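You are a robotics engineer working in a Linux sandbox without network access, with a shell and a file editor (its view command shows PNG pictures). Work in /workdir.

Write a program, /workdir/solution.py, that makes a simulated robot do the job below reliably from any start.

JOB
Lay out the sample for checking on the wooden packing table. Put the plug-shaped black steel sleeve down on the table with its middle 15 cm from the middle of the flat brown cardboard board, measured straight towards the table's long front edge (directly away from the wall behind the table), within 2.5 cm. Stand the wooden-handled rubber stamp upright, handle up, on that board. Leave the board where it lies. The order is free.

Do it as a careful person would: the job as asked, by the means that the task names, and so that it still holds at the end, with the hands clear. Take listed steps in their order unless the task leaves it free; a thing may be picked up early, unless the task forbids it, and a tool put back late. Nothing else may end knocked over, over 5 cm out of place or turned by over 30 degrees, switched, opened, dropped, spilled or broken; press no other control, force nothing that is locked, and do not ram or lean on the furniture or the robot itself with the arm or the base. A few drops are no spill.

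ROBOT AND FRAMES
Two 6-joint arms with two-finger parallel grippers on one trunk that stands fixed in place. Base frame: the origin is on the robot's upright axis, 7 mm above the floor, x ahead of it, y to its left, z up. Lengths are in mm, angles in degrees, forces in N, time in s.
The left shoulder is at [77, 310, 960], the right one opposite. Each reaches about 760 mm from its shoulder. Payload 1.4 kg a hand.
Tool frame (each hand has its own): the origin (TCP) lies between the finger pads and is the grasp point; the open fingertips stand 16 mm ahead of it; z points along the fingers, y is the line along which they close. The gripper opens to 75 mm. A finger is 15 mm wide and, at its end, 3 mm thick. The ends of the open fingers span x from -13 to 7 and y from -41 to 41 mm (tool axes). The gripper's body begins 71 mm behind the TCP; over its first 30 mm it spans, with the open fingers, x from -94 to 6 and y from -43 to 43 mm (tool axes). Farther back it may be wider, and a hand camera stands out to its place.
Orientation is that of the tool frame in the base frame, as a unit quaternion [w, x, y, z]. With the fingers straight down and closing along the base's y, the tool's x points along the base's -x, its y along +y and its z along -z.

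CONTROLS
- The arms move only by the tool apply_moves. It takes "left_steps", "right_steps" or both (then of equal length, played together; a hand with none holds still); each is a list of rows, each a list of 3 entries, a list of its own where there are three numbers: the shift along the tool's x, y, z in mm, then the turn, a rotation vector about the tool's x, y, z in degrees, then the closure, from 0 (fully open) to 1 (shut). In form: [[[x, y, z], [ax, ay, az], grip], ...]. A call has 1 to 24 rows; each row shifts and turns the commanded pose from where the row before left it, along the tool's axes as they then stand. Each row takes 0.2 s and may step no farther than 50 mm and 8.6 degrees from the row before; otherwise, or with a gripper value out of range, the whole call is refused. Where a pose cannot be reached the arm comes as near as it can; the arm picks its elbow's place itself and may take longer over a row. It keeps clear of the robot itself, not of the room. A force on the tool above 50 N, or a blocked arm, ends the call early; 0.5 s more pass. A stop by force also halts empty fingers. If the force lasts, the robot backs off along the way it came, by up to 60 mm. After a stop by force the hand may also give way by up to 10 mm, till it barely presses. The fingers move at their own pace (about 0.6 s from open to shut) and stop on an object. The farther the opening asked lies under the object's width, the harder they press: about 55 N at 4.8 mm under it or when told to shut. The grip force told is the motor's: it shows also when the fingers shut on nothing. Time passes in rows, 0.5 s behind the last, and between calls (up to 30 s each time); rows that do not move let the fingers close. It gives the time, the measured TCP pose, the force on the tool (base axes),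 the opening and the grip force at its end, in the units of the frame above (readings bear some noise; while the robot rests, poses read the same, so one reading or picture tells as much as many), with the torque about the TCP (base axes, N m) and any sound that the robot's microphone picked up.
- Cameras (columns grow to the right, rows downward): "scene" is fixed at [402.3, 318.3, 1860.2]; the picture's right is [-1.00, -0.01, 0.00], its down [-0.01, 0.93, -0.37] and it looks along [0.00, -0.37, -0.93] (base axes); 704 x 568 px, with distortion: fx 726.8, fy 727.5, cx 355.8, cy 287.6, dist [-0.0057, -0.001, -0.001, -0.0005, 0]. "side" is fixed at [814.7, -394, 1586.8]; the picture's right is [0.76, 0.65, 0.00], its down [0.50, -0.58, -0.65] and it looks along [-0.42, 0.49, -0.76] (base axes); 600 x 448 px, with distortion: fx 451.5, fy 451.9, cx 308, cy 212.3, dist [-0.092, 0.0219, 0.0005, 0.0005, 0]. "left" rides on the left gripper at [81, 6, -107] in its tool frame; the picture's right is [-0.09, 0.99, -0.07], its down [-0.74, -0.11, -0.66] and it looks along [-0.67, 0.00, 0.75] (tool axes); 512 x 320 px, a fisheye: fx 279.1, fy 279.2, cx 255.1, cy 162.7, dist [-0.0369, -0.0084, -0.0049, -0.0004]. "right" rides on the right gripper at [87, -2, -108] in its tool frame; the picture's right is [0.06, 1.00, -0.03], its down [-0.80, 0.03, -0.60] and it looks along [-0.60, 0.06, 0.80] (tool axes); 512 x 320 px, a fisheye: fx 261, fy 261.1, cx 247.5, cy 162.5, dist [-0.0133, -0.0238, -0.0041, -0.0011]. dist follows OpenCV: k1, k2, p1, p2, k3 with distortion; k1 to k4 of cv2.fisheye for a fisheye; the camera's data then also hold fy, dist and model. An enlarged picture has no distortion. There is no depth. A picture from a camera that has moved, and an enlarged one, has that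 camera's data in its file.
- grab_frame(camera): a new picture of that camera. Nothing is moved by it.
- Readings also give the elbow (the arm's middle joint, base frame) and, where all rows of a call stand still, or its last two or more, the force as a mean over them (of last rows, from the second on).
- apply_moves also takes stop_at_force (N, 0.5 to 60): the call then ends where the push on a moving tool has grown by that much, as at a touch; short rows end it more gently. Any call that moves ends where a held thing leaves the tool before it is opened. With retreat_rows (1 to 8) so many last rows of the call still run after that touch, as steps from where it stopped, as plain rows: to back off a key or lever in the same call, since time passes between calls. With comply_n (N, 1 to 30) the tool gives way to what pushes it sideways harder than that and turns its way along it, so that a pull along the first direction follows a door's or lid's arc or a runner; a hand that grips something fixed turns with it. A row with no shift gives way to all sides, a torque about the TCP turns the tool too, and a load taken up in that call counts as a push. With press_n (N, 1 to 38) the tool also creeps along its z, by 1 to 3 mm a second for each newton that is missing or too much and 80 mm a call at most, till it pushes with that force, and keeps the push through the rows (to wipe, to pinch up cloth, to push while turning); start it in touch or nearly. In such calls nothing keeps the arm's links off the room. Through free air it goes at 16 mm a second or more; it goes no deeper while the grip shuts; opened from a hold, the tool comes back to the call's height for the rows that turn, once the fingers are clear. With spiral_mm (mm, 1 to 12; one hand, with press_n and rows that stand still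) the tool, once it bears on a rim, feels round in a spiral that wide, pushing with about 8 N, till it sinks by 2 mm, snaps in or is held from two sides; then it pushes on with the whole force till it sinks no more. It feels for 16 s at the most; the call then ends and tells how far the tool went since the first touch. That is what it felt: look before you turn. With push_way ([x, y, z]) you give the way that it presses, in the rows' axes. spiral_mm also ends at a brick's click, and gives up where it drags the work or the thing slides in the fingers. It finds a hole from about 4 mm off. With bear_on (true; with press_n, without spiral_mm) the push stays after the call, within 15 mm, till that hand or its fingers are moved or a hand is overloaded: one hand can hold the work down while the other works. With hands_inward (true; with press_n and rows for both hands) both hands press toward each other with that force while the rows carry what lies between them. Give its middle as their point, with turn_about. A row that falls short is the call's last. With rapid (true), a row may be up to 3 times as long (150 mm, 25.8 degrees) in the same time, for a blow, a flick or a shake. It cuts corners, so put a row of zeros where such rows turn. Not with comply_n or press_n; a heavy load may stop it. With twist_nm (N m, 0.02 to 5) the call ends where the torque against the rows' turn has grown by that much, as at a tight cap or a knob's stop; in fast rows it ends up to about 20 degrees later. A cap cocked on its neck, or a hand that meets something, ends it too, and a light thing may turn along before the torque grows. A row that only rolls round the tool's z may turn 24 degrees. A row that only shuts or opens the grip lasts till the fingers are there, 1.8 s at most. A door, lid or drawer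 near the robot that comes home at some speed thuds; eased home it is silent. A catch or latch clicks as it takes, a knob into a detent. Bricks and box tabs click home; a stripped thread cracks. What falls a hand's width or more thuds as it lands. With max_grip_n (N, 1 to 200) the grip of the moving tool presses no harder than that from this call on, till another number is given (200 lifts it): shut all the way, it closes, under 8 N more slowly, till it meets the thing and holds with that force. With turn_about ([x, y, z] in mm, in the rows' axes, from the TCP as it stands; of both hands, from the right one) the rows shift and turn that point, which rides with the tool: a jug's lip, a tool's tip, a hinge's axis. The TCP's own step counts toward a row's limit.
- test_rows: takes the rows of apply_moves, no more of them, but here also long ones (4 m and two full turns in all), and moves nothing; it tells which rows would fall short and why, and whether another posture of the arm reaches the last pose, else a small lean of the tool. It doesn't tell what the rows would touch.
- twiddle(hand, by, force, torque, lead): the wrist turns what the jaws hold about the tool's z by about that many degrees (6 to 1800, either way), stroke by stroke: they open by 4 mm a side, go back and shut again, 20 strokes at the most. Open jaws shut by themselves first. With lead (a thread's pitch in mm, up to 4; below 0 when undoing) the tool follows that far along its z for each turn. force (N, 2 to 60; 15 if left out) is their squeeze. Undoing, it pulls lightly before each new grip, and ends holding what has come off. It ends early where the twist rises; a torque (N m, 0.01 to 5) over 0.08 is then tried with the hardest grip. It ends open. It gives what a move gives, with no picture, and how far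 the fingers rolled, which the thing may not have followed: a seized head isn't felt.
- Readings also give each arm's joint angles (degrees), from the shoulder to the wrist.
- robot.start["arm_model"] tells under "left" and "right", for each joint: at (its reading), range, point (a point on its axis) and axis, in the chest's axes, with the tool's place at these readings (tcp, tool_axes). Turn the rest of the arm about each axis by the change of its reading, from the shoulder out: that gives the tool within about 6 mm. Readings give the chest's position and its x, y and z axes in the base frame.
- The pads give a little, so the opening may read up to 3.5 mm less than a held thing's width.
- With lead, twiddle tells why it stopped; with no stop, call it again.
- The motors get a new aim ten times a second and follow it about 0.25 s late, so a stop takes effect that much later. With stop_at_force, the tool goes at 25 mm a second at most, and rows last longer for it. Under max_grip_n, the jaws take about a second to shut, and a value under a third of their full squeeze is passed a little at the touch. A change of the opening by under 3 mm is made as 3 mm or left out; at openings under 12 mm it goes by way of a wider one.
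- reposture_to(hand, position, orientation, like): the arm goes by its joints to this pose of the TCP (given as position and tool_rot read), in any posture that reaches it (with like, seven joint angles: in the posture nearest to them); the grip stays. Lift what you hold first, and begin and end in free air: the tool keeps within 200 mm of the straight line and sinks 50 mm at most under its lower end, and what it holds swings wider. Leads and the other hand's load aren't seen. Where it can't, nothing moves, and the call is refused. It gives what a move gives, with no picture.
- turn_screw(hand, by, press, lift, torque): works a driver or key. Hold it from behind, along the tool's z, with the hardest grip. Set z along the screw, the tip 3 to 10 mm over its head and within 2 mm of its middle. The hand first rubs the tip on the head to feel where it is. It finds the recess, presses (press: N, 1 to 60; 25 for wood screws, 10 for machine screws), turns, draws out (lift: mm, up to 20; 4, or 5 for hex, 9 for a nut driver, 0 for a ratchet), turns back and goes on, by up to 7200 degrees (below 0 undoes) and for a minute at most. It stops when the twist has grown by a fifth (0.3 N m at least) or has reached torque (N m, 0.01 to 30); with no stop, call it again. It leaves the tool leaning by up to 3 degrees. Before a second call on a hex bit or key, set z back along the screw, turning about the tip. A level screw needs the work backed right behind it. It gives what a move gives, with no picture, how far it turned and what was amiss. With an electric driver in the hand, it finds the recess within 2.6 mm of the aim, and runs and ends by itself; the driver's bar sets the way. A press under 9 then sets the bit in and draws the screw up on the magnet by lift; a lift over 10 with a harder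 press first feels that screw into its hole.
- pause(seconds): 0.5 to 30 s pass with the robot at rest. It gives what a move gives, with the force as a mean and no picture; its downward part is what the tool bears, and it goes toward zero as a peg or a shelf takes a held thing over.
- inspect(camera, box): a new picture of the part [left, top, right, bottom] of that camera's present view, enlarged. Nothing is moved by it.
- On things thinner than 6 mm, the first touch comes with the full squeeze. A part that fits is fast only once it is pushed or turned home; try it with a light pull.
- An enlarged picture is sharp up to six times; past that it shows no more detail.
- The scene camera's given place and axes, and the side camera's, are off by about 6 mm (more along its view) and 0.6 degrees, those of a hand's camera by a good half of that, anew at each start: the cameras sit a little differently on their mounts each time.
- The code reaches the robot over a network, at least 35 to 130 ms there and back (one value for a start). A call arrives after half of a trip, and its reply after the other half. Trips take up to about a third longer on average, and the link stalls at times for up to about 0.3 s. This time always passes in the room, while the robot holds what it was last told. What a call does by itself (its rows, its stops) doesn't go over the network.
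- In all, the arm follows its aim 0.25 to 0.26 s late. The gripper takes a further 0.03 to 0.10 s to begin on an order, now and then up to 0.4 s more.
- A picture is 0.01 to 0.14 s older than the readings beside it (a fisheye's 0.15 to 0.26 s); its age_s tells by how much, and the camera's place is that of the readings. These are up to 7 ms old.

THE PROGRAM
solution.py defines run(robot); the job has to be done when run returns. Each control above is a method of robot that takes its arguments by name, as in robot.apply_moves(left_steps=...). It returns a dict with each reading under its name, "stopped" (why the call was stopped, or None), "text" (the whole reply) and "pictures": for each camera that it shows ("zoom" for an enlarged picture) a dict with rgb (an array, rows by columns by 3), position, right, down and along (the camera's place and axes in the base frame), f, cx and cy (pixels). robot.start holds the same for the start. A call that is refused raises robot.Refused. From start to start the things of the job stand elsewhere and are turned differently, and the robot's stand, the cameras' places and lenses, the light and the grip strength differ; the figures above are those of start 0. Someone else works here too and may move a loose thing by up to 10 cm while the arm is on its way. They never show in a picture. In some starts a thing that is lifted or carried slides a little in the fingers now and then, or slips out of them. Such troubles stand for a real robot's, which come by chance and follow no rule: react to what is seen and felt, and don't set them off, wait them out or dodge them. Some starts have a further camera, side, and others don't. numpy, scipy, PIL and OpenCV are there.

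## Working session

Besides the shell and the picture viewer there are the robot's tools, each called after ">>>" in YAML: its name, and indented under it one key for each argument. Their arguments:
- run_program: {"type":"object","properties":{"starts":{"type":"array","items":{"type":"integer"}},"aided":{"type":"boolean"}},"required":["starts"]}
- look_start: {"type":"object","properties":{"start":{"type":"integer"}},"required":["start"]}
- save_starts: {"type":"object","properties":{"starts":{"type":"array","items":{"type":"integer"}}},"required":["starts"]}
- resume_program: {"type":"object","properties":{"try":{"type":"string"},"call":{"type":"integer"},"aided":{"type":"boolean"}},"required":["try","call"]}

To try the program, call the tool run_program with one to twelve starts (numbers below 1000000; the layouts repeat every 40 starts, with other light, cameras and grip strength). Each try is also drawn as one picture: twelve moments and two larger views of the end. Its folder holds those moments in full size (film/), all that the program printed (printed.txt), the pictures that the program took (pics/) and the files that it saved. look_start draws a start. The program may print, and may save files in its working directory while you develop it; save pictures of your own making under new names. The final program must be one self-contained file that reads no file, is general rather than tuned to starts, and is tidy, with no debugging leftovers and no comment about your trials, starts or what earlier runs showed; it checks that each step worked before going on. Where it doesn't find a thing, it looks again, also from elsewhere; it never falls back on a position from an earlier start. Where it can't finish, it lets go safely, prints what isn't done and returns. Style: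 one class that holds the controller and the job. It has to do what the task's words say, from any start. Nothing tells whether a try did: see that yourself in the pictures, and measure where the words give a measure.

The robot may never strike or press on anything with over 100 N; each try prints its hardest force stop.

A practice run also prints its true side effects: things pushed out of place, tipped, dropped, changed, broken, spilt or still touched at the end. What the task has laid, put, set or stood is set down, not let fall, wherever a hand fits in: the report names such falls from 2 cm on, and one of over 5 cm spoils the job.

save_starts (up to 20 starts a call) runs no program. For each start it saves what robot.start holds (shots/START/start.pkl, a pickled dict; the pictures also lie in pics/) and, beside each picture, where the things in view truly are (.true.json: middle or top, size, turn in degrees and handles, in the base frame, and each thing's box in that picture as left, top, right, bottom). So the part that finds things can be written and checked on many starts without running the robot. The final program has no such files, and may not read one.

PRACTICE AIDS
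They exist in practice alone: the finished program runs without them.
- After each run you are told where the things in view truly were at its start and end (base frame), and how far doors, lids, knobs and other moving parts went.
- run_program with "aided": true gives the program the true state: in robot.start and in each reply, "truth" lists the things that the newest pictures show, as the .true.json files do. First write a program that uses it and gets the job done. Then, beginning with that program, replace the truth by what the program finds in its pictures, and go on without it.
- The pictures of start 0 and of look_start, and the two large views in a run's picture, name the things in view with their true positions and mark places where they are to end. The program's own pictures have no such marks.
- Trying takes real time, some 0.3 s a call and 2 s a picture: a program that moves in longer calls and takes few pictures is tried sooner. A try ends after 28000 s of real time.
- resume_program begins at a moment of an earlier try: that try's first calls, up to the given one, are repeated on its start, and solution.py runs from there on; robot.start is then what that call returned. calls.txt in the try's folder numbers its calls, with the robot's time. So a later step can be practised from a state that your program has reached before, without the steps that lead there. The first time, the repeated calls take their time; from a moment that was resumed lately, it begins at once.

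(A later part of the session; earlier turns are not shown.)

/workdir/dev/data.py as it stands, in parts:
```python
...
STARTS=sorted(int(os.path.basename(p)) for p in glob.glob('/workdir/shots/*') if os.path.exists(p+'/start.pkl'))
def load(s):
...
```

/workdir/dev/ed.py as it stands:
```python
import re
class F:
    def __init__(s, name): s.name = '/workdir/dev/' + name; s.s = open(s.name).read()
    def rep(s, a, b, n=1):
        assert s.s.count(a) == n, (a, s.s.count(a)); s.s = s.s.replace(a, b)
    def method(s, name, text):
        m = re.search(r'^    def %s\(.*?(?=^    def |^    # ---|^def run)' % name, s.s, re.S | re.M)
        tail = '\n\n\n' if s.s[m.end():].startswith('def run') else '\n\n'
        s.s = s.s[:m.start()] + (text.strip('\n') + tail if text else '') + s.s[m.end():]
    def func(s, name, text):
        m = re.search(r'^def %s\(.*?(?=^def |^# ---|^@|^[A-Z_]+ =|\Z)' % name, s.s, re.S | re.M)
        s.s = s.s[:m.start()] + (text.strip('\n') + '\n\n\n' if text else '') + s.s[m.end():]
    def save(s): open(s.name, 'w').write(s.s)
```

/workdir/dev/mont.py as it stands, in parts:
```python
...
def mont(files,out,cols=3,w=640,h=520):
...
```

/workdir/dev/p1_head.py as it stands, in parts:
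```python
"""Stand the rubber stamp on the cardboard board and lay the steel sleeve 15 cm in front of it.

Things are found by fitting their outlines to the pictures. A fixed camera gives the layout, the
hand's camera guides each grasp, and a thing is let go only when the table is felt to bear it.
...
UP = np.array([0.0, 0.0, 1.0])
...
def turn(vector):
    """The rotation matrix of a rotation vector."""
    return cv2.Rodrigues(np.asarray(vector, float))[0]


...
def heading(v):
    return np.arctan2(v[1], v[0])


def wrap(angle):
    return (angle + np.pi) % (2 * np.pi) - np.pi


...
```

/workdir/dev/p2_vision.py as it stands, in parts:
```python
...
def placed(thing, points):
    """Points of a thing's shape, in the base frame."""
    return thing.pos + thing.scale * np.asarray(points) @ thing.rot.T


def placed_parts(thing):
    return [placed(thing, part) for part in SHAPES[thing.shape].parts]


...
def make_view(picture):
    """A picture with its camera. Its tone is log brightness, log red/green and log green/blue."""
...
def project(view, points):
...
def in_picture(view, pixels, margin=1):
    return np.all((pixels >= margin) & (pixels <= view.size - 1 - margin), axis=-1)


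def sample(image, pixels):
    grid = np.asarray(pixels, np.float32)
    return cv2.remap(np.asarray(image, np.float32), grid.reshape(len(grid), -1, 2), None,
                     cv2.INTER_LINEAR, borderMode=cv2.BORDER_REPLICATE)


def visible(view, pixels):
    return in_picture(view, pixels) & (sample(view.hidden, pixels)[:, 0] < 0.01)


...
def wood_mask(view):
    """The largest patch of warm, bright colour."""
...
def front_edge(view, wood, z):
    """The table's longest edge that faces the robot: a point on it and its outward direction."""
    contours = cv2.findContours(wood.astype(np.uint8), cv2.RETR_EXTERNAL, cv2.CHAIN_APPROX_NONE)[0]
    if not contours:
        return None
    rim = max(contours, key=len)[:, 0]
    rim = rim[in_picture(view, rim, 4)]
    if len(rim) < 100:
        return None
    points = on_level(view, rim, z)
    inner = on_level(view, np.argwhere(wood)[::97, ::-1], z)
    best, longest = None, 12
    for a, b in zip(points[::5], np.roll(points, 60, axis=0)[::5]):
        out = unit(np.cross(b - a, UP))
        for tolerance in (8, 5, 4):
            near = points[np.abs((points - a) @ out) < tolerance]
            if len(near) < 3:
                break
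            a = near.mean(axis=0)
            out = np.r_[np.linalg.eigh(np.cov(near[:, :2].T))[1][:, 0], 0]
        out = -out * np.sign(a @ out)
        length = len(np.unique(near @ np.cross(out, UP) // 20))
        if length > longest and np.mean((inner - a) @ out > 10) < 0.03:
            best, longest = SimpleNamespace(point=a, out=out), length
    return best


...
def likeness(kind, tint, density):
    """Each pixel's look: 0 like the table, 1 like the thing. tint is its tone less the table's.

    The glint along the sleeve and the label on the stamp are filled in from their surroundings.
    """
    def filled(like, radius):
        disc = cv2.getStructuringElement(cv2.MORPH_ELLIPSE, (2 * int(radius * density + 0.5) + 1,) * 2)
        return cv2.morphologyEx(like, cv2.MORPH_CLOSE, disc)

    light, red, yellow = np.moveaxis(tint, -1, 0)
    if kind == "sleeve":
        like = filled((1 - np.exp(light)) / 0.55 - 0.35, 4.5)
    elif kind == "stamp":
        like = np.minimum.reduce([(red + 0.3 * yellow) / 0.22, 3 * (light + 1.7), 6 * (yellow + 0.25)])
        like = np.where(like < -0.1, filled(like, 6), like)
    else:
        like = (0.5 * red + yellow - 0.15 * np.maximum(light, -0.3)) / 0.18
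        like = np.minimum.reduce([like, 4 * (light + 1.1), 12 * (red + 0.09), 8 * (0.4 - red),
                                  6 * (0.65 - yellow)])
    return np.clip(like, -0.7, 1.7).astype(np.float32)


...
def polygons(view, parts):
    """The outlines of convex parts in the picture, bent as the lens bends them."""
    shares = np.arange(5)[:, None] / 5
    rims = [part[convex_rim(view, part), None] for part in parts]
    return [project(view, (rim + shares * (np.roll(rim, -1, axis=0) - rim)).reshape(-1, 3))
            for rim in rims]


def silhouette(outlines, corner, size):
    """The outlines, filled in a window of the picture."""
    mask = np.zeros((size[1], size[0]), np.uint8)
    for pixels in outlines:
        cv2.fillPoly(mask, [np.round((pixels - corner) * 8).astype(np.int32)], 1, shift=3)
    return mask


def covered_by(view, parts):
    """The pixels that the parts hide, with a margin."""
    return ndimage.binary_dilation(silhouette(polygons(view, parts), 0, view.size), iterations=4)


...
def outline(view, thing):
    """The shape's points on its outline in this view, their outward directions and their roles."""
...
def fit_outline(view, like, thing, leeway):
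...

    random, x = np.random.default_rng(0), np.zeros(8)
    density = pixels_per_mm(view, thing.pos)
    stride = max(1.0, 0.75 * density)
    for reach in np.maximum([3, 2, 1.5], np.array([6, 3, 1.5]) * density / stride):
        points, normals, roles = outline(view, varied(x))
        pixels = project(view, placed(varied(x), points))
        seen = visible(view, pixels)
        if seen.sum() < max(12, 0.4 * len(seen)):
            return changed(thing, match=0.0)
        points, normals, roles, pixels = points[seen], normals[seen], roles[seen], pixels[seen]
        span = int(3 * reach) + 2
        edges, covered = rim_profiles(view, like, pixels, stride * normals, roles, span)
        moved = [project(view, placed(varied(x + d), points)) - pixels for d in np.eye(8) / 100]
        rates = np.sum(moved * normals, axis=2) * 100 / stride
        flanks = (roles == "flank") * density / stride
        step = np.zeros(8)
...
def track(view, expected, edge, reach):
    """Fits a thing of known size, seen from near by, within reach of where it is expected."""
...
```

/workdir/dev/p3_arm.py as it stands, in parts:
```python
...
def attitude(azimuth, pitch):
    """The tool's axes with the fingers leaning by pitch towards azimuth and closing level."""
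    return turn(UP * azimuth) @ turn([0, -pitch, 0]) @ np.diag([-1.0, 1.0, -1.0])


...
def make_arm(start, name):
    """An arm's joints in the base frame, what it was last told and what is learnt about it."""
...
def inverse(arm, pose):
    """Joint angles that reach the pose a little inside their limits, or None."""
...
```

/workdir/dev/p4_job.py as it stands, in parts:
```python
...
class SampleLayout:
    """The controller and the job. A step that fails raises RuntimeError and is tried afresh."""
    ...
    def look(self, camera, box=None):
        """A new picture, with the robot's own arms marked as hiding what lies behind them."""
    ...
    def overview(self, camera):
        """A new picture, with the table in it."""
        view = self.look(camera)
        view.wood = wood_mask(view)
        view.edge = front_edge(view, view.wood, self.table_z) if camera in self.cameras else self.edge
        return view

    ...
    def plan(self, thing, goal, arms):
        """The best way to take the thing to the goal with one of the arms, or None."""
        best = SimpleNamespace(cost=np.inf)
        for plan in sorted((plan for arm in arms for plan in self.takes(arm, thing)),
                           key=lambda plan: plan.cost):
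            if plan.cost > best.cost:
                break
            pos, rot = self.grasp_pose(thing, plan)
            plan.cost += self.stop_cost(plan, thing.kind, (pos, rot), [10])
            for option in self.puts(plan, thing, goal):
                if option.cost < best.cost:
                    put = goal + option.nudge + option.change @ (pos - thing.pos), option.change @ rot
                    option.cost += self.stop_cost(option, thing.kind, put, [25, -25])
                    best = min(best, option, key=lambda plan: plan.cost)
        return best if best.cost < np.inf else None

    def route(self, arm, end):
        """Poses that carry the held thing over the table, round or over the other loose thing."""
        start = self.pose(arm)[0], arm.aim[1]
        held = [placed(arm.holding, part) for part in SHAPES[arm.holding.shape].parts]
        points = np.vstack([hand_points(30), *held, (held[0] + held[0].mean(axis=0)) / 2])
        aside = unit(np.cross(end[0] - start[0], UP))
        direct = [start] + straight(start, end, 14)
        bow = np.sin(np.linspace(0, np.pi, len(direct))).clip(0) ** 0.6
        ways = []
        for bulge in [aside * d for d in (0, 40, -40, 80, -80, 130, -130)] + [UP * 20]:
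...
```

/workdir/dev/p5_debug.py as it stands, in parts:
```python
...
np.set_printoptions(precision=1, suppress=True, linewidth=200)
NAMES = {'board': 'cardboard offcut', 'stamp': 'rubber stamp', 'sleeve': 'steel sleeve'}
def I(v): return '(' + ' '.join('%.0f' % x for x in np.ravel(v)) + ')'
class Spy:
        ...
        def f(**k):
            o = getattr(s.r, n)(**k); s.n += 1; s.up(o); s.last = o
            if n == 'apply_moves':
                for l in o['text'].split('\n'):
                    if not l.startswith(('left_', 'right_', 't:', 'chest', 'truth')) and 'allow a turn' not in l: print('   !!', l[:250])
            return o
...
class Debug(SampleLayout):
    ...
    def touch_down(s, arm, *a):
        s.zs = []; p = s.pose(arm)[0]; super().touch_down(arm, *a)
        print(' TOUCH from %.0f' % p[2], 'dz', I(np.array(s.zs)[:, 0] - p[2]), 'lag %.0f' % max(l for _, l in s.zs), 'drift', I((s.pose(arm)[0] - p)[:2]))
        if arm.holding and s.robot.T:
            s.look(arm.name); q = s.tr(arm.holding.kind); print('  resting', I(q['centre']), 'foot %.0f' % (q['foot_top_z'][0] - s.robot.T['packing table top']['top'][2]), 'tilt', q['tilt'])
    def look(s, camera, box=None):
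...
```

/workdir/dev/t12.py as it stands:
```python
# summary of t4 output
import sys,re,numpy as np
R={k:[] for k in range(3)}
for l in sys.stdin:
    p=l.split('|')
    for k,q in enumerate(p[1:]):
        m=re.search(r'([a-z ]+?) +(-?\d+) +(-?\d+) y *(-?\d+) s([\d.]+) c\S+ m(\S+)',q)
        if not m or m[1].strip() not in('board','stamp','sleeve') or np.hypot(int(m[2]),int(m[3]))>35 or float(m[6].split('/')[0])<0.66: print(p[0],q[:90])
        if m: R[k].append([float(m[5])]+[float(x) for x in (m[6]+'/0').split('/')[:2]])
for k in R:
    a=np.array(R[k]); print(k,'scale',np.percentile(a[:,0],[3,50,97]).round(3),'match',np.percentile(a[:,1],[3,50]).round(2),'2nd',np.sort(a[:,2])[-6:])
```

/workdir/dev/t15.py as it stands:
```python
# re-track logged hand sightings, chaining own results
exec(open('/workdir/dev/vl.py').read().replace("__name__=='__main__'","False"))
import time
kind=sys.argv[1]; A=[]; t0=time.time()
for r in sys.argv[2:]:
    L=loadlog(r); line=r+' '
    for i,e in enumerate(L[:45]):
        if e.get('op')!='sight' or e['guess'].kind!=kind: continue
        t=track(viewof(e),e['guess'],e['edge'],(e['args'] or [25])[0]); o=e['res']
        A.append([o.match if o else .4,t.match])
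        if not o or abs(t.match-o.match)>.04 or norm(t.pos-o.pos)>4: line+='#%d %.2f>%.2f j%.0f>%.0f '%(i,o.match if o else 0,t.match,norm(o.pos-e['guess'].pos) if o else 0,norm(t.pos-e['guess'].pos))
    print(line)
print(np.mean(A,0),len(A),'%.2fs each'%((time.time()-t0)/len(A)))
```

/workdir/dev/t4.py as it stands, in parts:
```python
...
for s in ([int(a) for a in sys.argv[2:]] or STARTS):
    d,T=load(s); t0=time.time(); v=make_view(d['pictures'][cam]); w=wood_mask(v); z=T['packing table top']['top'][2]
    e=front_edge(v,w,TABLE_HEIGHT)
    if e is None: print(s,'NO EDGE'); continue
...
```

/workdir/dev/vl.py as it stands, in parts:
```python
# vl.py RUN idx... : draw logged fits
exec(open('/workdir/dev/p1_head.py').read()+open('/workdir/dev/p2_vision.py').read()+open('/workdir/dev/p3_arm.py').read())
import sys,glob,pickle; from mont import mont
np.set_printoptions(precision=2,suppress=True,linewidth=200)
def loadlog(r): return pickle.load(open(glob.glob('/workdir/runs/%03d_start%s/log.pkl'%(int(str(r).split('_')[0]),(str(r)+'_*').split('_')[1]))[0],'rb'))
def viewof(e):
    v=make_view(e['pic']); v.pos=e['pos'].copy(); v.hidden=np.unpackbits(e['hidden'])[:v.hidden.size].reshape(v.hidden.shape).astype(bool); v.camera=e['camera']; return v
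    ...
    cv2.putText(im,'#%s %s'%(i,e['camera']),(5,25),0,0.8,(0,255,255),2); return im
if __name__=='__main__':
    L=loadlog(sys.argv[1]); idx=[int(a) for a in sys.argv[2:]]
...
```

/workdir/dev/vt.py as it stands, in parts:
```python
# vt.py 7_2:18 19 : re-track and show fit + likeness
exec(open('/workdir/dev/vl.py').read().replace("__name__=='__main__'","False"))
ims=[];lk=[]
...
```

View /tmp/o.png

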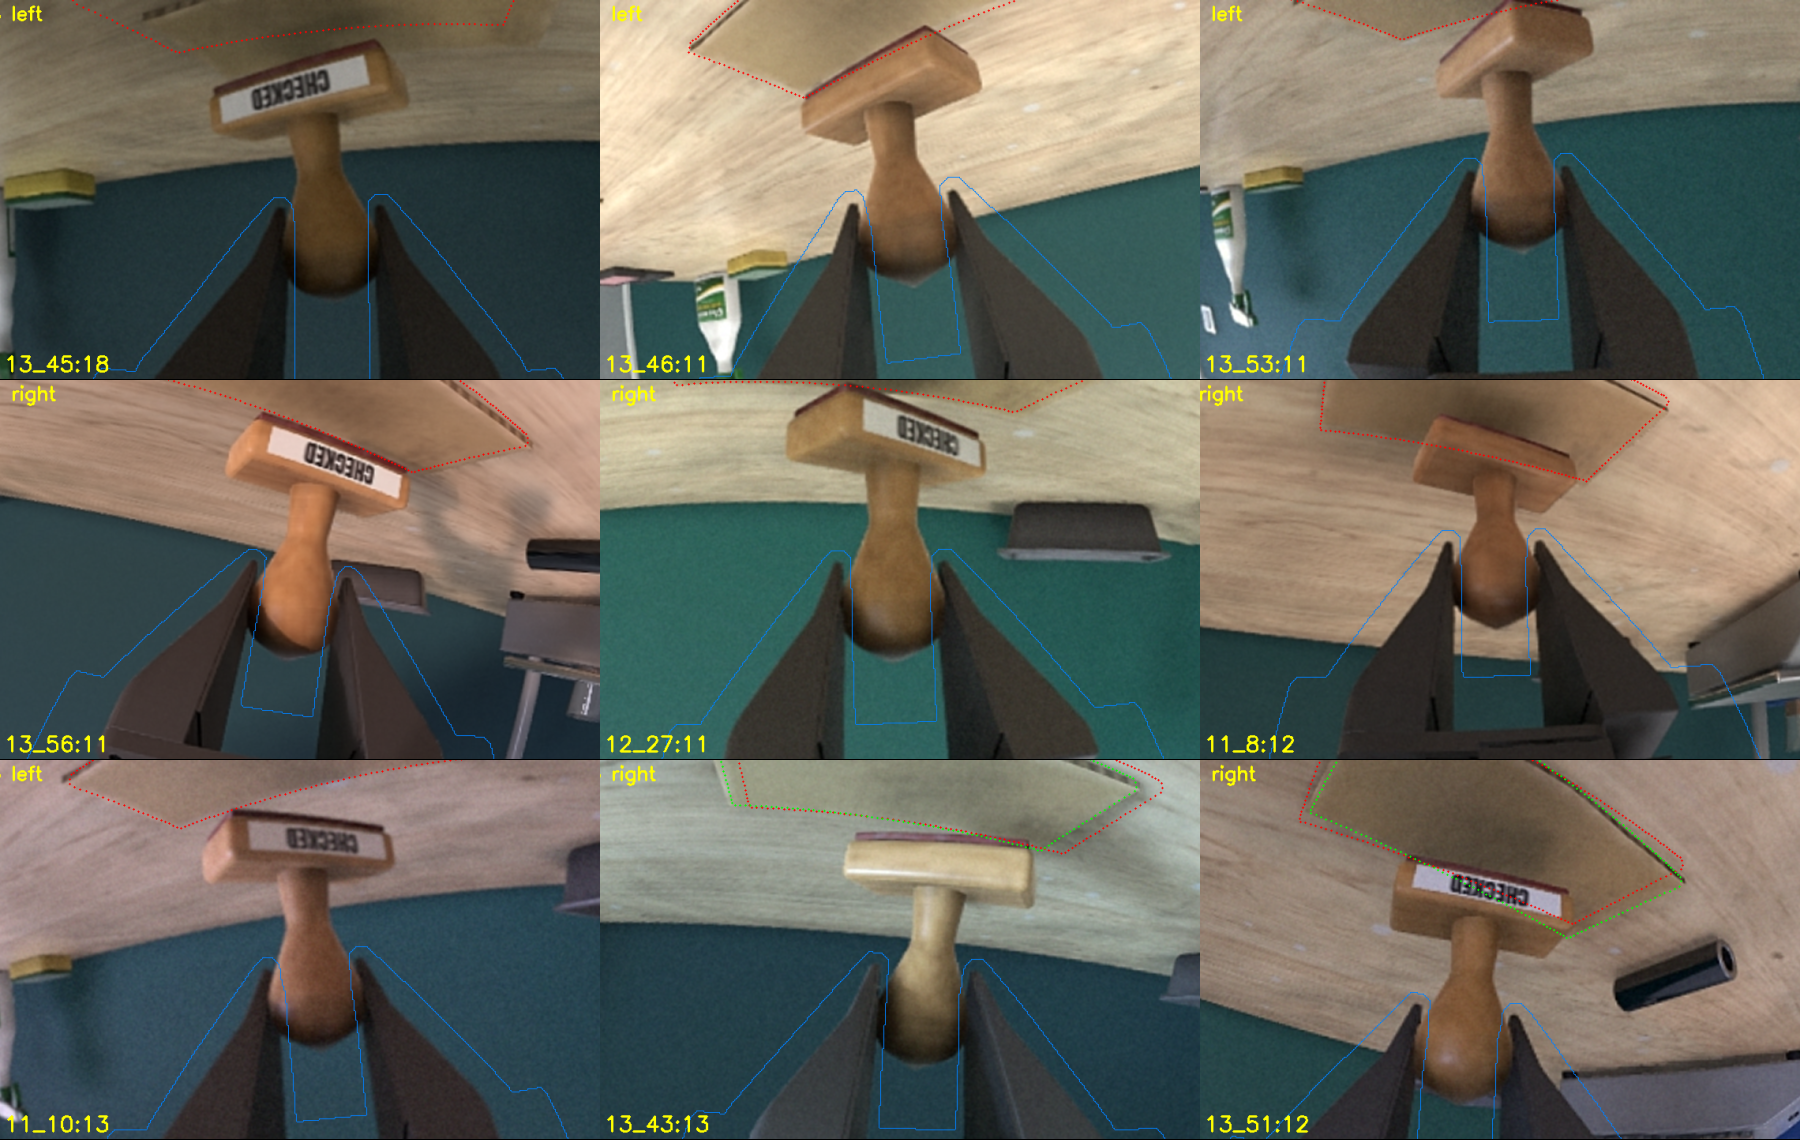

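```bash
cd /workdir/dev && sed -i 's/max(12, 0.4 \* len(seen))/max(12, (0.18 if view.fisheye else 0.4) * len(seen))/' p2_vision.py && cat > t16.py <<'EOF'
exec(open('/workdir/dev/vl.py').read().replace("__name__=='__main__'","False"))
np.set_printoptions(precision=0)
for d in sorted(glob.glob('/workdir/runs/01[1-3]_start*')):
    r='%d_%s'%(int(d.split('/')[-1][:3]),d.split('start')[-1]); L=loadlog(r)
    i=next(i for i,e in enumerate(L) if e.get('op')=='sight' and e['guess'].kind=='board'); e=L[i]; st=L[i-1]['res'] or L[i-1]['guess']
    v=viewof(e); v.hidden|=covered_by(v,placed_parts(st)); t=track(v,e['guess'],e['edge'],40)
    T=e['truth']; P=lambda n:np.array(T[n]['centre'][:2]+T[n]['foot_top_z'][:1]); true=P('cardboard offcut')-P('rubber stamp')
    p=outline(v,t)[0]; print(r,'vis %.2f m%.2f'%(visible(v,project(v,placed(t,p))).mean(),t.match),e['guess'].pos-st.pos-true,t.pos-st.pos-true,end=' | ')
EOF
python3 t16.py
```

```text
11_10 vis 0.42 m0.79 [ 4. -5.  1.] [ 8. -4. -2.] | 11_12 vis 0.57 m0.61 [ 8.  9. -5.] [0. 0. 1.] | 11_14 vis 0.55 m0.60 [-1. -5. -2.] [ 6.  4. -0.] | 11_15 vis 0.35 m0.78 [-4. 11. -6.] [-3.  2. -6.] | 11_8 vis 0.38 m0.74 [-0. -0. -0.] [ 3.  0. -1.] | 11_9 vis 0.34 m0.73 [ 5.  4. -1.] [ 1. -2. -2.] | 12_23 vis 0.49 m0.79 [ 8.  0. -8.] [-4. -5. -0.] | 12_24 vis 0.50 m0.86 [ 2.  1. -4.] [ 9.  1. -3.] | 12_25 vis 0.46 m0.86 [-0. -3. -2.] [ 6. -1. -0.] | 12_26 vis 0.52 m0.81 [7. 6. 2.] [ 3.  1. -1.] | 12_27 vis 0.34 m0.89 [ 2. -3. -2.] [ 3. -1. -0.] | 12_9 vis 0.36 m0.71 [ 4.  1. -1.] [ 4. -5. -3.] | 13_43 vis 0.40 m0.58 [ 2.  6. -5.] [ 8. -1. -7.] | 13_45 vis 0.35 m0.71 [-14. -15.  -6.] [ 5.  2. -1.] | 13_46 vis 0.29 m0.81 [0. 2. 2.] [ 6. -3. -6.] | 13_47 vis 0.51 m0.82 [ 5. -5. -4.] [ 3. -1. -3.] | 13_51 vis 0.52 m0.72 [ 3. -3. -3.] [ 5.  3. -3.]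 | 13_53 vis 0.24 m0.76 [-1. -1.  1.] [-2. -2.  1.] | 13_56 vis 0.36 m0.79 [ 1. -1. -1.] [ 6.  7. -4.] | 13_57 vis 0.55 m0.74 [-0. -2. -2.] [ 5.  1. -1.] | 
```

>>> save_starts:
  starts: [80,81,82,83,84,85,86,87,88,89,90,91,92,93,94,95,96,97,98,99]

```text
shots/80: start.pkl, pics/000_scene.true.json, pics/000_right.true.json, pics/000_left.true.json, pics/000_side.true.json
shots/81: start.pkl, pics/000_scene.true.json, pics/000_right.true.json, pics/000_left.true.json, pics/000_side.true.json
shots/82: start.pkl, pics/000_scene.true.json, pics/000_right.true.json, pics/000_left.true.json, pics/000_side.true.json
shots/83: start.pkl, pics/000_scene.true.json, pics/000_right.true.json, pics/000_left.true.json, pics/000_side.true.json
shots/84: start.pkl, pics/000_scene.true.json, pics/000_right.true.json, pics/000_left.true.json, pics/000_side.true.json
shots/85: start.pkl, pics/000_scene.true.json, pics/000_right.true.json, pics/000_left.true.json, pics/000_side.true.json
shots/86: start.pkl, pics/000_scene.true.json, pics/000_right.true.json, pics/000_left.true.json, pics/000_side.true.json
shots/87: start.pkl, pics/000_scene.true.json, pics/000_right.true.json, pics/000_left.true.json, pics/000_side.true.json
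shots/88: start.pkl, pics/000_scene.true.json, pics/000_right.true.json, pics/000_left.true.json, pics/000_side.true.json
shots/89: start.pkl, pics/000_scene.true.json, pics/000_right.true.json, pics/000_left.true.json, pics/000_side.true.json
shots/90: start.pkl, pics/000_scene.true.json, pics/000_right.true.json, pics/000_left.true.json, pics/000_side.true.json
shots/91: start.pkl, pics/000_scene.true.json, pics/000_right.true.json, pics/000_left.true.json, pics/000_side.true.json
shots/92: start.pkl, pics/000_scene.true.json, pics/000_right.true.json, pics/000_left.true.json, pics/000_side.true.json
shots/93: start.pkl, pics/000_scene.true.json, pics/000_right.true.json, pics/000_left.true.json, pics/000_side.true.json
shots/94: start.pkl, pics/000_scene.true.json, pics/000_right.true.json, pics/000_left.true.json, pics/000_side.true.json
shots/95: start.pkl, pics/000_scene.true.json, pics/000_right.true.json, pics/000_left.true.json, pics/000_side.true.json
shots/96: start.pkl, pics/000_scene.true.json, pics/000_right.true.json, pics/000_left.true.json, pics/000_side.true.json
shots/97: start.pkl, pics/000_scene.true.json, pics/000_right.true.json, pics/000_left.true.json, pics/000_side.true.json
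shots/98: start.pkl, pics/000_scene.true.json, pics/000_right.true.json, pics/000_left.true.json, pics/000_side.true.json
shots/99: start.pkl, pics/000_scene.true.json, pics/000_right.true.json, pics/000_left.true.json, pics/000_side.true.json
```

>>> save_starts:
  starts: [100,101,103,104,105,106,107,123,129,132,138,139,140,141,143,147,163,169,170,171]

```text
shots/100: start.pkl, pics/000_scene.true.json, pics/000_right.true.json, pics/000_left.true.json, pics/000_side.true.json
shots/101: start.pkl, pics/000_scene.true.json, pics/000_right.true.json, pics/000_left.true.json, pics/000_side.true.json
shots/103: start.pkl, pics/000_scene.true.json, pics/000_right.true.json, pics/000_left.true.json, pics/000_side.true.json
shots/104: start.pkl, pics/000_scene.true.json, pics/000_right.true.json, pics/000_left.true.json, pics/000_side.true.json
shots/105: start.pkl, pics/000_scene.true.json, pics/000_right.true.json, pics/000_left.true.json, pics/000_side.true.json
shots/106: start.pkl, pics/000_scene.true.json, pics/000_right.true.json, pics/000_left.true.json, pics/000_side.true.json
shots/107: start.pkl, pics/000_scene.true.json, pics/000_right.true.json, pics/000_left.true.json, pics/000_side.true.json
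shots/123: start.pkl, pics/000_scene.true.json, pics/000_right.true.json, pics/000_left.true.json, pics/000_side.true.json
shots/129: start.pkl, pics/000_scene.true.json, pics/000_right.true.json, pics/000_left.true.json, pics/000_side.true.json
shots/132: start.pkl, pics/000_scene.true.json, pics/000_right.true.json, pics/000_left.true.json, pics/000_side.true.json
shots/138: start.pkl, pics/000_scene.true.json, pics/000_right.true.json, pics/000_left.true.json, pics/000_side.true.json
shots/139: start.pkl, pics/000_scene.true.json, pics/000_right.true.json, pics/000_left.true.json, pics/000_side.true.json
shots/140: start.pkl, pics/000_scene.true.json, pics/000_right.true.json, pics/000_left.true.json, pics/000_side.true.json
shots/141: start.pkl, pics/000_scene.true.json, pics/000_right.true.json, pics/000_left.true.json, pics/000_side.true.json
shots/143: start.pkl, pics/000_scene.true.json, pics/000_right.true.json, pics/000_left.true.json, pics/000_side.true.json
shots/147: start.pkl, pics/000_scene.true.json, pics/000_right.true.json, pics/000_left.true.json, pics/000_side.true.json
shots/163: start.pkl, pics/000_scene.true.json, pics/000_right.true.json, pics/000_left.true.json, pics/000_side.true.json
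shots/169: start.pkl, pics/000_scene.true.json, pics/000_right.true.json, pics/000_left.true.json, pics/000_side.true.json
shots/170: start.pkl, pics/000_scene.true.json, pics/000_right.true.json, pics/000_left.true.json, pics/000_side.true.json
shots/171: start.pkl, pics/000_scene.true.json, pics/000_right.true.json, pics/000_left.true.json, pics/000_side.true.json
```

```bash
cd /workdir/dev && cat data.py; (python3 t4.py scene $(seq 80 99) > /tmp/a.txt &  python3 t4.py scene 100 101 103 104 105 106 107 123 129 132 138 139 140 141 143 147 163 169 170 171 > /tmp/b.txt; wait); cat /tmp/a.txt /tmp/b.txt | python3 t12.py; cat /tmp/a.txt /tmp/b.txt | cut -c1-10 | tr '\n' ' '
```

```text
import pickle,json,glob,os,numpy as np
STARTS=sorted(int(os.path.basename(p)) for p in glob.glob('/workdir/shots/*') if os.path.exists(p+'/start.pkl'))
def load(s):
    d=pickle.load(open(f'/workdir/shots/{s}/start.pkl','rb')); T={}; cr=[]
    for f in sorted(glob.glob(f'/workdir/shots/{s}/pics/*.true.json')):
        for t in json.load(open(f))['things']:
            T.setdefault(t['name'],t)
            if t['name']=='cardboard crumb' and t['centre'] not in cr: cr.append(t['centre'])
    T['crumbs']=cr
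    return d,T
 96 e-13.4   stamp 303 -275 y 58 s0.943 c0.56/0.56 m0.64/0.64 
 99 e -0.4   stamp NONE [0.28]
103 e -0.8   sleeve   3  10 y -2 s0.971 c0.50/0.48 m0.56/0.51  1.1s

129 e -0.3   board   6 -17 y  3 s0.983 c0.69 m0.63 
140 e  0.6   sleeve  23  95 y-33 s1.073 c0.53/0.48 m0.61/0.57  0.9s

143 e -0.6   board  -5   7 y -0 s0.948 c0.66/0.26 m0.65 
143 e -0.6   stamp  -3   3 y -3 s0.928 c0.67/0.49 m0.54/0.52 
0 scale [0.962 0.984 1.002] match [0.65 0.75] 2nd [0.   0.   0.   0.   0.   0.61]
1 scale [0.943 0.999 1.02 ] match [0.66 0.87] 2nd [0.48 0.51 0.52 0.53 0.64 0.7 ]
2 scale [0.96  0.986 1.064] match [0.62 0.89] 2nd [0.58 0.6  0.76 0.79 0.89 0.91]
 80 e  0.0  81 e  0.1  82 e  0.0  83 e  0.2  84 e  0.5  85 e -0.1  86 e -0.3  87 e  0.6  88 e  0.5  89 e -0.1  90 e  0.1  91 e  0.5  92 e -0.8  93 e -0.3  94 e  0.0  95 e -0.3  96 e-13.4  97 e -0.2  98 e  0.1  99 e -0.4 100 e  0.2 101 e  0.4 103 e -0.8 104 e -0.3 105 e -0.2 106 e -0.4 107 e  0.3 123 e  0.6 129 e -0.3 132 e -0.3 138 e  0.1 139 e -0.5 140 e  0.6 141 e -0.3 143 e -0.6 147 e  1.1 163 e  0.5 169 e  0.1 170 e -0.1 171 e  0.8 
```

```bash
cd /workdir/dev && cat > vs.py <<'EOF'
exec(open('p1_head.py').read()+open('p2_vision.py').read())
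from data import *; import sys; from mont import mont
ims=[]
for s in sys.argv[2:]:
    d,T=load(int(s)); p=d['pictures'][sys.argv[1]]; v=make_view(p); w=wood_mask(v); im=np.ascontiguousarray(np.asarray(p['rgb'])[...,::-1]).copy()
    cv2.drawContours(im,cv2.findContours(w.astype(np.uint8),cv2.RETR_LIST,cv2.CHAIN_APPROX_NONE)[0],-1,(255,0,255),1)
    for n in('cardboard offcut','rubber stamp','steel sleeve'): cv2.circle(im,tuple(project(v,np.array(T[n]['centre']))[0].astype(int).tolist()),45,(0,255,0),1)
    cv2.putText(im,s,(5,25),0,0.8,(0,255,255),2); ims.append(im)
mont(ims,'/tmp/o.png',3,620,500)
EOF
python3 vs.py scene 96 99 103 140 143 10
```

```text
(no output)
```

View /tmp/o.png

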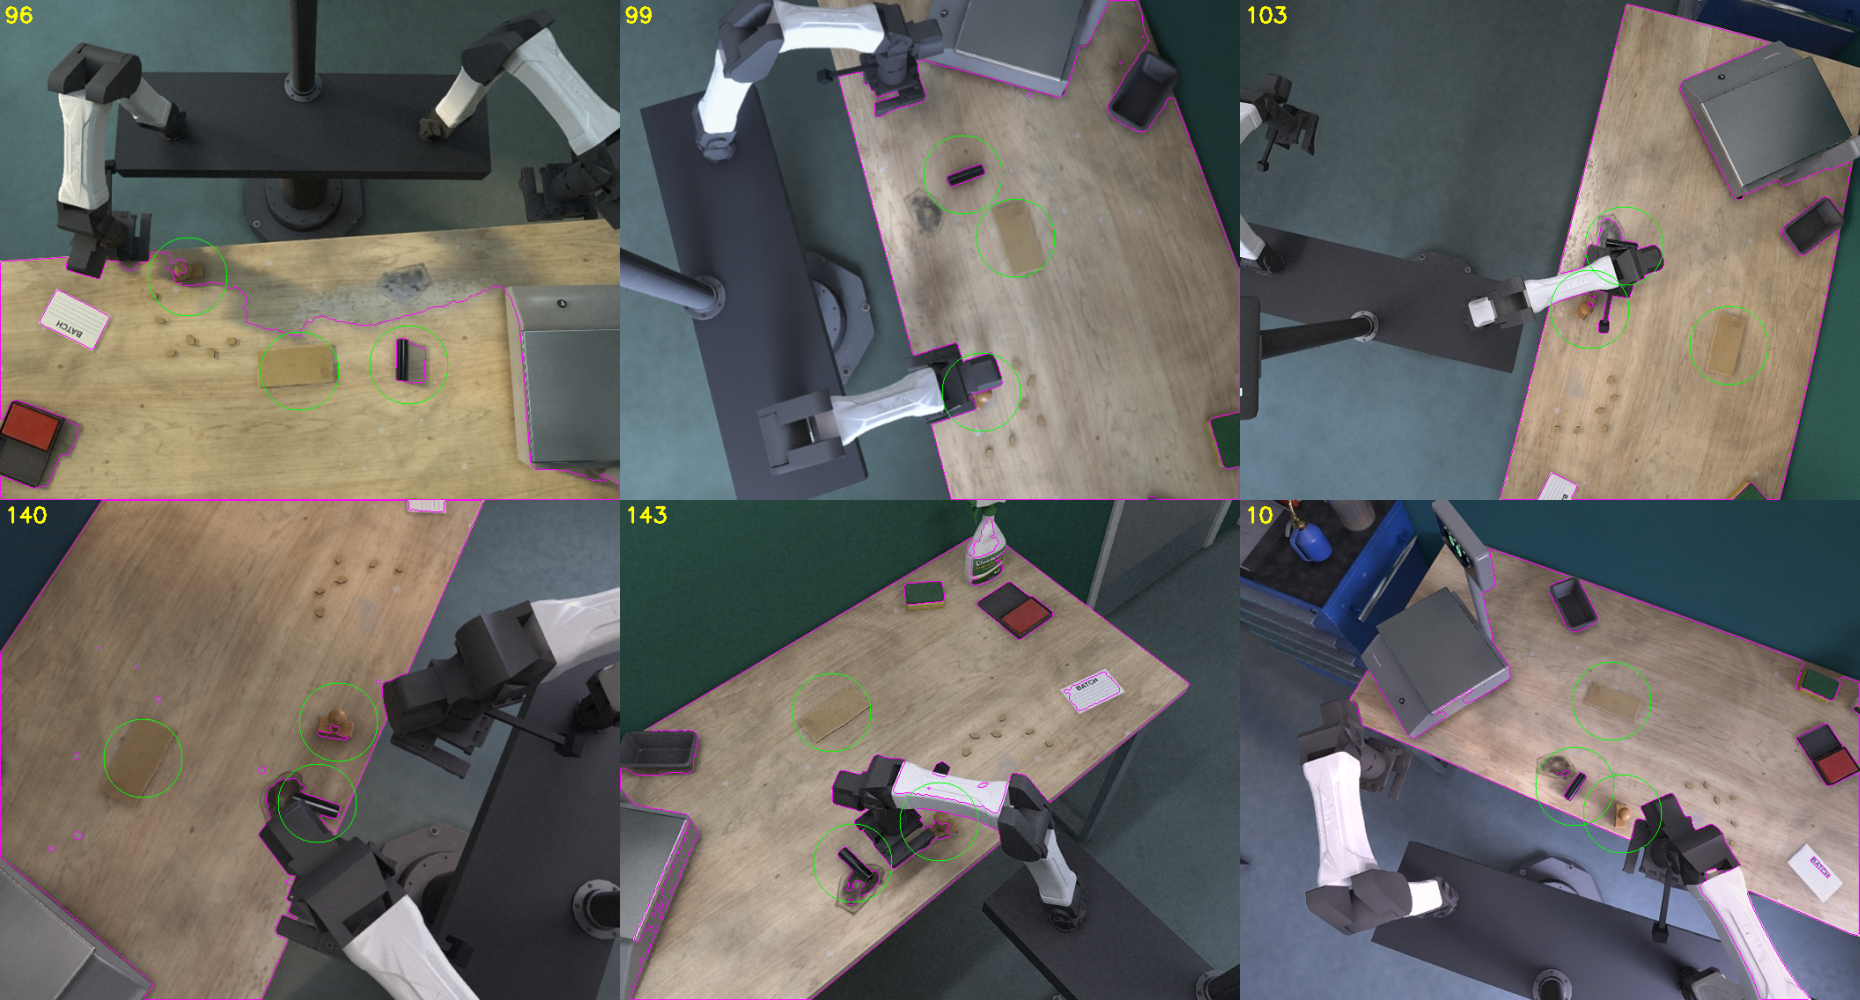

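```bash
cd /workdir/dev && cat > t17.py <<'EOF'
exec(open('p1_head.py').read()+open('p2_vision.py').read())
from data import *; np.set_printoptions(precision=2,suppress=True,linewidth=200)
D={}
for s in STARTS:
    d,T=load(s); t=T['packing table top']; R=turn(UP*np.radians(t['yaw']-90))
    if s==0: print(t)
    for cam in('scene','side'):
        v=make_view(d['pictures'][cam]); tone=cv2.GaussianBlur(v.tone,(0,0),1); h=min(t['size'][:2])/2
        def S(a,b):
            g=np.array([[x,y,0] for x in np.linspace(a,b,12) for y in np.linspace(-350,450,60)]); p=project(v,g@R.T+t['top']); x=sample(tone,p[in_picture(v,p)])[:,0]; return x
        D[s,cam]=S(h-300,h-100),S(h-90,h-30),S(h+30,h+80)
for k in[(96,'scene'),(96,'side'),(10,'scene'),(43,'scene'),(0,'scene')]: print(k,*[np.percentile(x,[15,50,85],axis=0).T.ravel() for x in D[k]],sep='\n  ')
for w in([.15,1,1],[.15,1,.5],[.1,1,.25],[.1,1,0],[0,1,0],[.05,1,-.3]):
    a=np.array([[np.percentile(m@w,80)-np.percentile(f@w,35),np.percentile(m@w,80)-np.percentile(o@w,70)] for m,f,o in D.values()])
    print(w,'strip',np.percentile(a[:,0],[50,90,97,100]),'floor',np.percentile(a[:,1],[0,3,10,50]),'96:',a[list(D).index((96,'scene'))])
EOF
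python3 t17.py
```

```text
{'name': 'packing table top', 'top': [693.0, 64.0, 845.0], 'size': [1451.0, 665.0], 'yaw': -83.0}
(96, 'scene')
  [4.85 5.02 5.09 0.01 0.1  0.12 0.13 0.27 0.31]
  [4.65 4.86 5.   0.03 0.07 0.11 0.16 0.22 0.29]
  [ 3.78  4.2   4.52 -0.24 -0.12 -0.07 -0.03  0.02  0.11]
(96, 'side')
  [ 4.2   4.96  5.1  -0.1   0.08  0.1  -0.04  0.22  0.25]
  [ 3.26  4.5   4.97 -0.16  0.01  0.09 -0.07  0.15  0.24]
  [ 3.7   4.38  5.02 -0.29 -0.18 -0.11 -0.06 -0.03 -0.  ]
(10, 'scene')
  [5.   5.11 5.2  0.11 0.12 0.14 0.04 0.05 0.06]
  [ 4.04  4.97  5.19  0.04  0.14  0.17 -0.11  0.06  0.08]
  [ 4.38  4.72  5.04 -0.11 -0.09  0.04 -0.23 -0.21 -0.09]
(43, 'scene')
  [ 4.66  4.95  5.23 -0.03  0.06  0.09 -0.04  0.12  0.17]
  [ 4.71  5.1   5.27 -0.03  0.06  0.08 -0.03  0.12  0.14]
  [ 4.45  4.77  5.   -0.17 -0.15  0.01 -0.1  -0.09  0.05]
(0, 'scene')
  [ 4.83  4.92  5.   -0.    0.01  0.03  0.18  0.19  0.2 ]
  [ 4.73  4.9   4.99 -0.01  0.02  0.03  0.14  0.19  0.2 ]
  [ 3.7   4.28  4.57 -0.19 -0.17 -0.1  -0.02 -0.    0.04]
[0.15, 1, 1] strip [0.05 0.2  0.42 0.66] floor [0.35 0.38 0.44 0.51] 96: [0.22 0.63]
[0.15, 1, 0.5] strip [0.03 0.14 0.29 0.51] floor [0.29 0.31 0.34 0.41] 96: [0.17 0.49]
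[0.1, 1, 0.25] strip [0.03 0.11 0.23 0.38] floor [0.22 0.25 0.27 0.32] 96: [0.13 0.36]
[0.1, 1, 0] strip [0.02 0.09 0.17 0.31] floor [0.16 0.2  0.22 0.27] 96: [0.1  0.29]
[0, 1, 0] strip [0.02 0.07 0.12 0.21] floor [0.11 0.13 0.14 0.2 ] 96: [0.07 0.2 ]
[0.05, 1, -0.3] strip [0.01 0.05 0.09 0.17] floor [0.07 0.1  0.11 0.18] 96: [0.05 0.17]
```

```bash
cd /workdir/dev && python3 - <<'EOF'
from ed import F
f = F('p2_vision.py')
f.func('wood_mask', '''
def wood_mask(view, margin):
    """The largest patch of colour that is warm and bright, to within the margin."""
    tone = cv2.GaussianBlur(view.tone, (0, 0), 1.0)
    warmth = tone @ [0.1, 1, 0.4]
    warm = (warmth > np.percentile(warmth[~view.hidden], 88) - margin) & ~view.hidden
    warm &= tone[..., 0] > np.median(tone[..., 0][warm]) - 4.5 * margin
    labels, count = ndimage.label(ndimage.binary_opening(warm, iterations=2))
    return labels == 1 + np.argmax(np.bincount(labels.ravel(), minlength=count + 2)[1:])
''')
f.rep("SimpleNamespace(point=a, out=out), length", "SimpleNamespace(point=a, out=out, length=length), length")
f.save()
EOF
cat > t18.py <<'EOF'
exec(open('p1_head.py').read()+open('p2_vision.py').read()+open('p3_arm.py').read()+open('p4_job.py').read())
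from data import *; import sys,pickle
class R:
    Refused=KeyError
    def __init__(s,d): s.start=d
    def grab_frame(s,camera): return s.start
cam=sys.argv[1]; out={}
for s in STARTS:
    d,T=load(s); t=T['packing table top']; j=SampleLayout(R(d)); v=j.look(cam); a=np.radians(t['yaw']-90); o=np.array([np.cos(a),np.sin(a),0]); row=[]
    for m in(.11,.15,.19,.23,.27,.31):
        e=front_edge(v,wood_mask(v,m),t['top'][2]); row.append((e.length,np.degrees(wrap(heading(e.out)-a)),(e.point-t['top'])@o-t['size'][1]/2) if e else (0,99,99))
    out[s]=row
pickle.dump(out,open('/tmp/e_%s.pkl'%cam,'wb'))
A=np.array(list(out.values())); bad=(abs(A[...,1])>2)|(abs(A[...,2])>35); print(cam,'bad per margin',bad.sum(0),'none',(A[...,0]==0).sum(0))
for s,r,b in zip(out,A,bad):
    if b[np.argmax(r[1:5,0])+1] or s==96: print(s,' '.join('%d/%.1f/%.0f'%tuple(x) for x in r))
EOF
python3 t18.py scene > /tmp/a.txt & python3 t18.py side; wait; cat /tmp/a.txt
```

```text
side bad per margin [ 3  1  1  1  5 15] none [1 1 1 1 4 7]
93 13/-30.5/-98 0/99.0/99 0/99.0/99 0/99.0/99 0/99.0/99 16/-30.7/-158
96 0/99.0/99 16/1.5/10 16/1.3/11 16/1.3/12 19/0.6/15 19/0.6/16
scene bad per margin [ 3  2  1  1  5 12] none [0 0 0 0 1 3]
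43 28/0.9/38 31/1.0/39 31/1.0/40 32/1.0/40 34/1.0/41 40/1.0/43
96 17/-12.0/-57 17/-12.1/-45 48/-0.1/17 48/-0.0/17 48/-0.0/18 48/0.1/19
```

```bash
cd /workdir/dev && python3 - <<'EOF'
from ed import F
f = F('p2_vision.py')
f.rep('''    return best


# ---------------------------------------------------------------- finding''', '''    return best


def find_table(view, z):
    """The table's wood and front edge, at the margin for shadows that leaves that edge longest."""
    woods = [wood_mask(view, margin) for margin in (0.15, 0.19, 0.23)]
    tables = [(wood, front_edge(view, wood, z)) for wood in woods]
    return max(tables, key=lambda table: table[1].length if table[1] else 0)


# ---------------------------------------------------------------- finding''')
f.save()
f = F('p4_job.py')
f.rep('''        view.wood = wood_mask(view)
        view.edge = front_edge(view, view.wood, self.table_z) if camera in self.cameras else self.edge
''', '''        view.wood, edge = find_table(view, self.table_z)
        view.edge = edge if edge and camera in self.cameras else self.edge
''')
f.save()
EOF
sed -i 's/w=wood_mask(v); z=/z=/; s/e=front_edge(v,w,TABLE_HEIGHT)/w,e=find_table(v,TABLE_HEIGHT)/' t4.py; sed -i 's/w=wood_mask(v);/w=find_table(v,885)[0];/' vs.py
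cat > t19.py <<'EOF'
exec(open('/workdir/dev/vl.py').read().replace("__name__=='__main__'","False"))
from data import *
P=[];S=[];H=[]
for s in STARTS:
    d,T=load(s)
    for cam in('scene','side'):
        v=make_view(d['pictures'][cam]); w=wood_mask(v,.17); base=np.median(v.tone[w],axis=0)
        for n,A,r in(('ink pad',P,40),('rubber stamp',S,12)):
            if n in T:
                p=project(v,np.array(T[n]['centre'])+np.random.uniform(-r,r,(300,3))*[1,1,.1]); p=p[in_picture(v,p)]
                if len(p)>290: x=sample(v.tone,p)[:,0]-base; A.append(np.median(x[x[:,1]>np.percentile(x[:,1],80)],axis=0))
for d in sorted(glob.glob('/workdir/runs/01[2-3]_start*')):
    for e in pickle.load(open(d+'/log.pkl','rb')):
        if e.get('op')=='sight' and e['res'] and e['res'].kind=='stamp':
            v=viewof(e); t=e['res']; m=silhouette(polygons(v,placed_parts(t)),0,v.size)>0; base=np.median(v.tone[wood_mask(v,.17)&~m],axis=0); H.append(np.percentile(v.tone[m]-base,75,axis=0))
for A in P,S,H: print(len(A),np.percentile(np.array(A)[:,1:],[3,10,50,90,100],axis=0).T)
EOF
python3 t19.py
```

```text
12 [[-0.05  0.03  0.7   0.96  1.17]
 [-0.25 -0.25 -0.14 -0.09 -0.07]]
158 [[0.14 0.16 0.21 0.27 0.35]
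 [0.14 0.18 0.27 0.37 0.6 ]]
111 [[0.13 0.15 0.2  0.23 0.26]
 [0.16 0.18 0.25 0.33 0.36]]
```

```bash
cd /workdir/dev && python3 - <<'EOF'
from ed import F
f = F('p2_vision.py')
f.rep("like = np.minimum.reduce([(red + 0.3 * yellow) / 0.22, 3 * (light + 1.7), 6 * (yellow + 0.25)])", """like = np.minimum.reduce([(red + 0.3 * yellow) / 0.22, 3 * (light + 1.7), 6 * (yellow + 0.12),
                                  5 * (0.75 - red)])""")
f.save()
EOF
(python3 t4.py scene $(seq 80 101) 0 1 2 3 4 5 6 7 8 9 10 11 12 43 | python3 t12.py > /tmp/a.txt) & python3 t15.py stamp 11_15 11_10 11_12 13_43 13_45 13_46 13_53 13_56 12_27 12_26 | tail -12
cat > t20.py <<'EOF'
exec(open('p1_head.py').read()+open('p2_vision.py').read()+open('p3_arm.py').read())
from data import *
d,T=load(0); a=make_arm(d,'right'); print(np.degrees(a.limits).round())
for z in (850,930):
  for r in (300,380,460,520,580,640):
    p=np.r_[a.points[0,:2]+[r,0],z]; row=''
    for sw in (0,45,90,135,180):
        ok=[q for q in range(-70,71,5) if inverse(a,(p,attitude(np.radians(sw),np.radians(q)))) is not None]; row+=' sw%d %s'%(sw,(min(ok),max(ok)) if ok else None)
    print(z,r,row)
EOF
python3 t20.py; wait; cat /tmp/a.txt
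```

```text
11_15 #6 0.83>0.74 j4>4 #7 0.78>0.64 j3>3 #8 0.77>0.66 j1>1 #9 0.75>0.66 j1>1 #11 0.46>0.68 j13>3 #14 0.52>0.65 j16>9 #16 0.66>0.69 j12>14 #24 0.71>0.82 j7>7 
11_10 #6 0.74>0.66 j2>2 #7 0.74>0.65 j1>1 #8 0.73>0.64 j0>1 
11_12 #4 0.64>0.73 j14>15 #6 0.77>0.73 j3>2 #7 0.72>0.64 j3>3 #8 0.72>0.67 j2>2 #9 0.71>0.67 j1>1 #11 0.76>0.83 j1>0 #15 0.78>0.83 j1>1 
13_43 #7 0.77>0.87 j1>6 #8 0.76>0.86 j2>5 #9 0.79>0.87 j1>5 #10 0.78>0.82 j2>3 #11 0.79>0.87 j1>3 #12 0.81>0.85 j5>5 #16 0.83>0.88 j0>2 
13_45 
13_46 #10 0.76>0.81 j1>2 
13_53 #9 0.77>0.81 j3>3 
13_56 #7 0.74>0.79 j1>4 
12_27 
12_26 #9 0.68>0.83 j2>0 
[0.77 0.78] 90 0.08s each
[[-148.  -88.    2.  -88.    2. -118.]
 [ 173.  118.  175.   88.  178.  118.]]
850 300  sw0 (-30, 60) sw45 (-40, 70) sw90 (-70, 45) sw135 (-60, -35) sw180 None
850 380  sw0 (-15, 70) sw45 (-25, 70) sw90 (-65, 50) sw135 None sw180 None
850 460  sw0 (0, 70) sw45 (-5, 70) sw90 (-50, 55) sw135 None sw180 None
850 520  sw0 (15, 70) sw45 (15, 70) sw90 None sw135 None sw180 None
850 580  sw0 (25, 70) sw45 (35, 70) sw90 None sw135 None sw180 None
850 640  sw0 (40, 70) sw45 (55, 70) sw90 None sw135 None sw180 None
930 300  sw0 (-15, 70) sw45 (-25, 70) sw90 (-65, 45) sw135 (-60, -35) sw180 None
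930 380  sw0 (-5, 70) sw45 (-10, 70) sw90 (-55, 50) sw135 None sw180 None
930 460  sw0 (5, 70) sw45 (5, 70) sw90 (-25, 25) sw135 None sw180 None
930 520  sw0 (20, 70) sw45 (25, 70) sw90 None sw135 None sw180 None
930 580  sw0 (35, 70) sw45 (40, 70) sw90 None sw135 None sw180 None
930 640  sw0 (45, 70) sw45 (60, 70) sw90 None sw135 None sw180 None
 99 e -0.4   stamp NONE [0.28]
  0 e -1.0   board  -6   1 y -1 s1.007 c0.58 m0.59 
 43 e  1.0   board -27  -2 y  2 s0.983 c0.54 m0.59 
0 scale [0.961 0.984 1.001] match [0.59 0.75] 2nd [0.   0.   0.   0.   0.55 0.61]
1 scale [0.945 0.993 1.02 ] match [0.76 0.85] 2nd [0.   0.   0.   0.   0.   0.37]
2 scale [0.96  0.982 1.019] match [0.7  0.88] 2nd [0.58 0.58 0.78 0.79 0.85 0.91]
```

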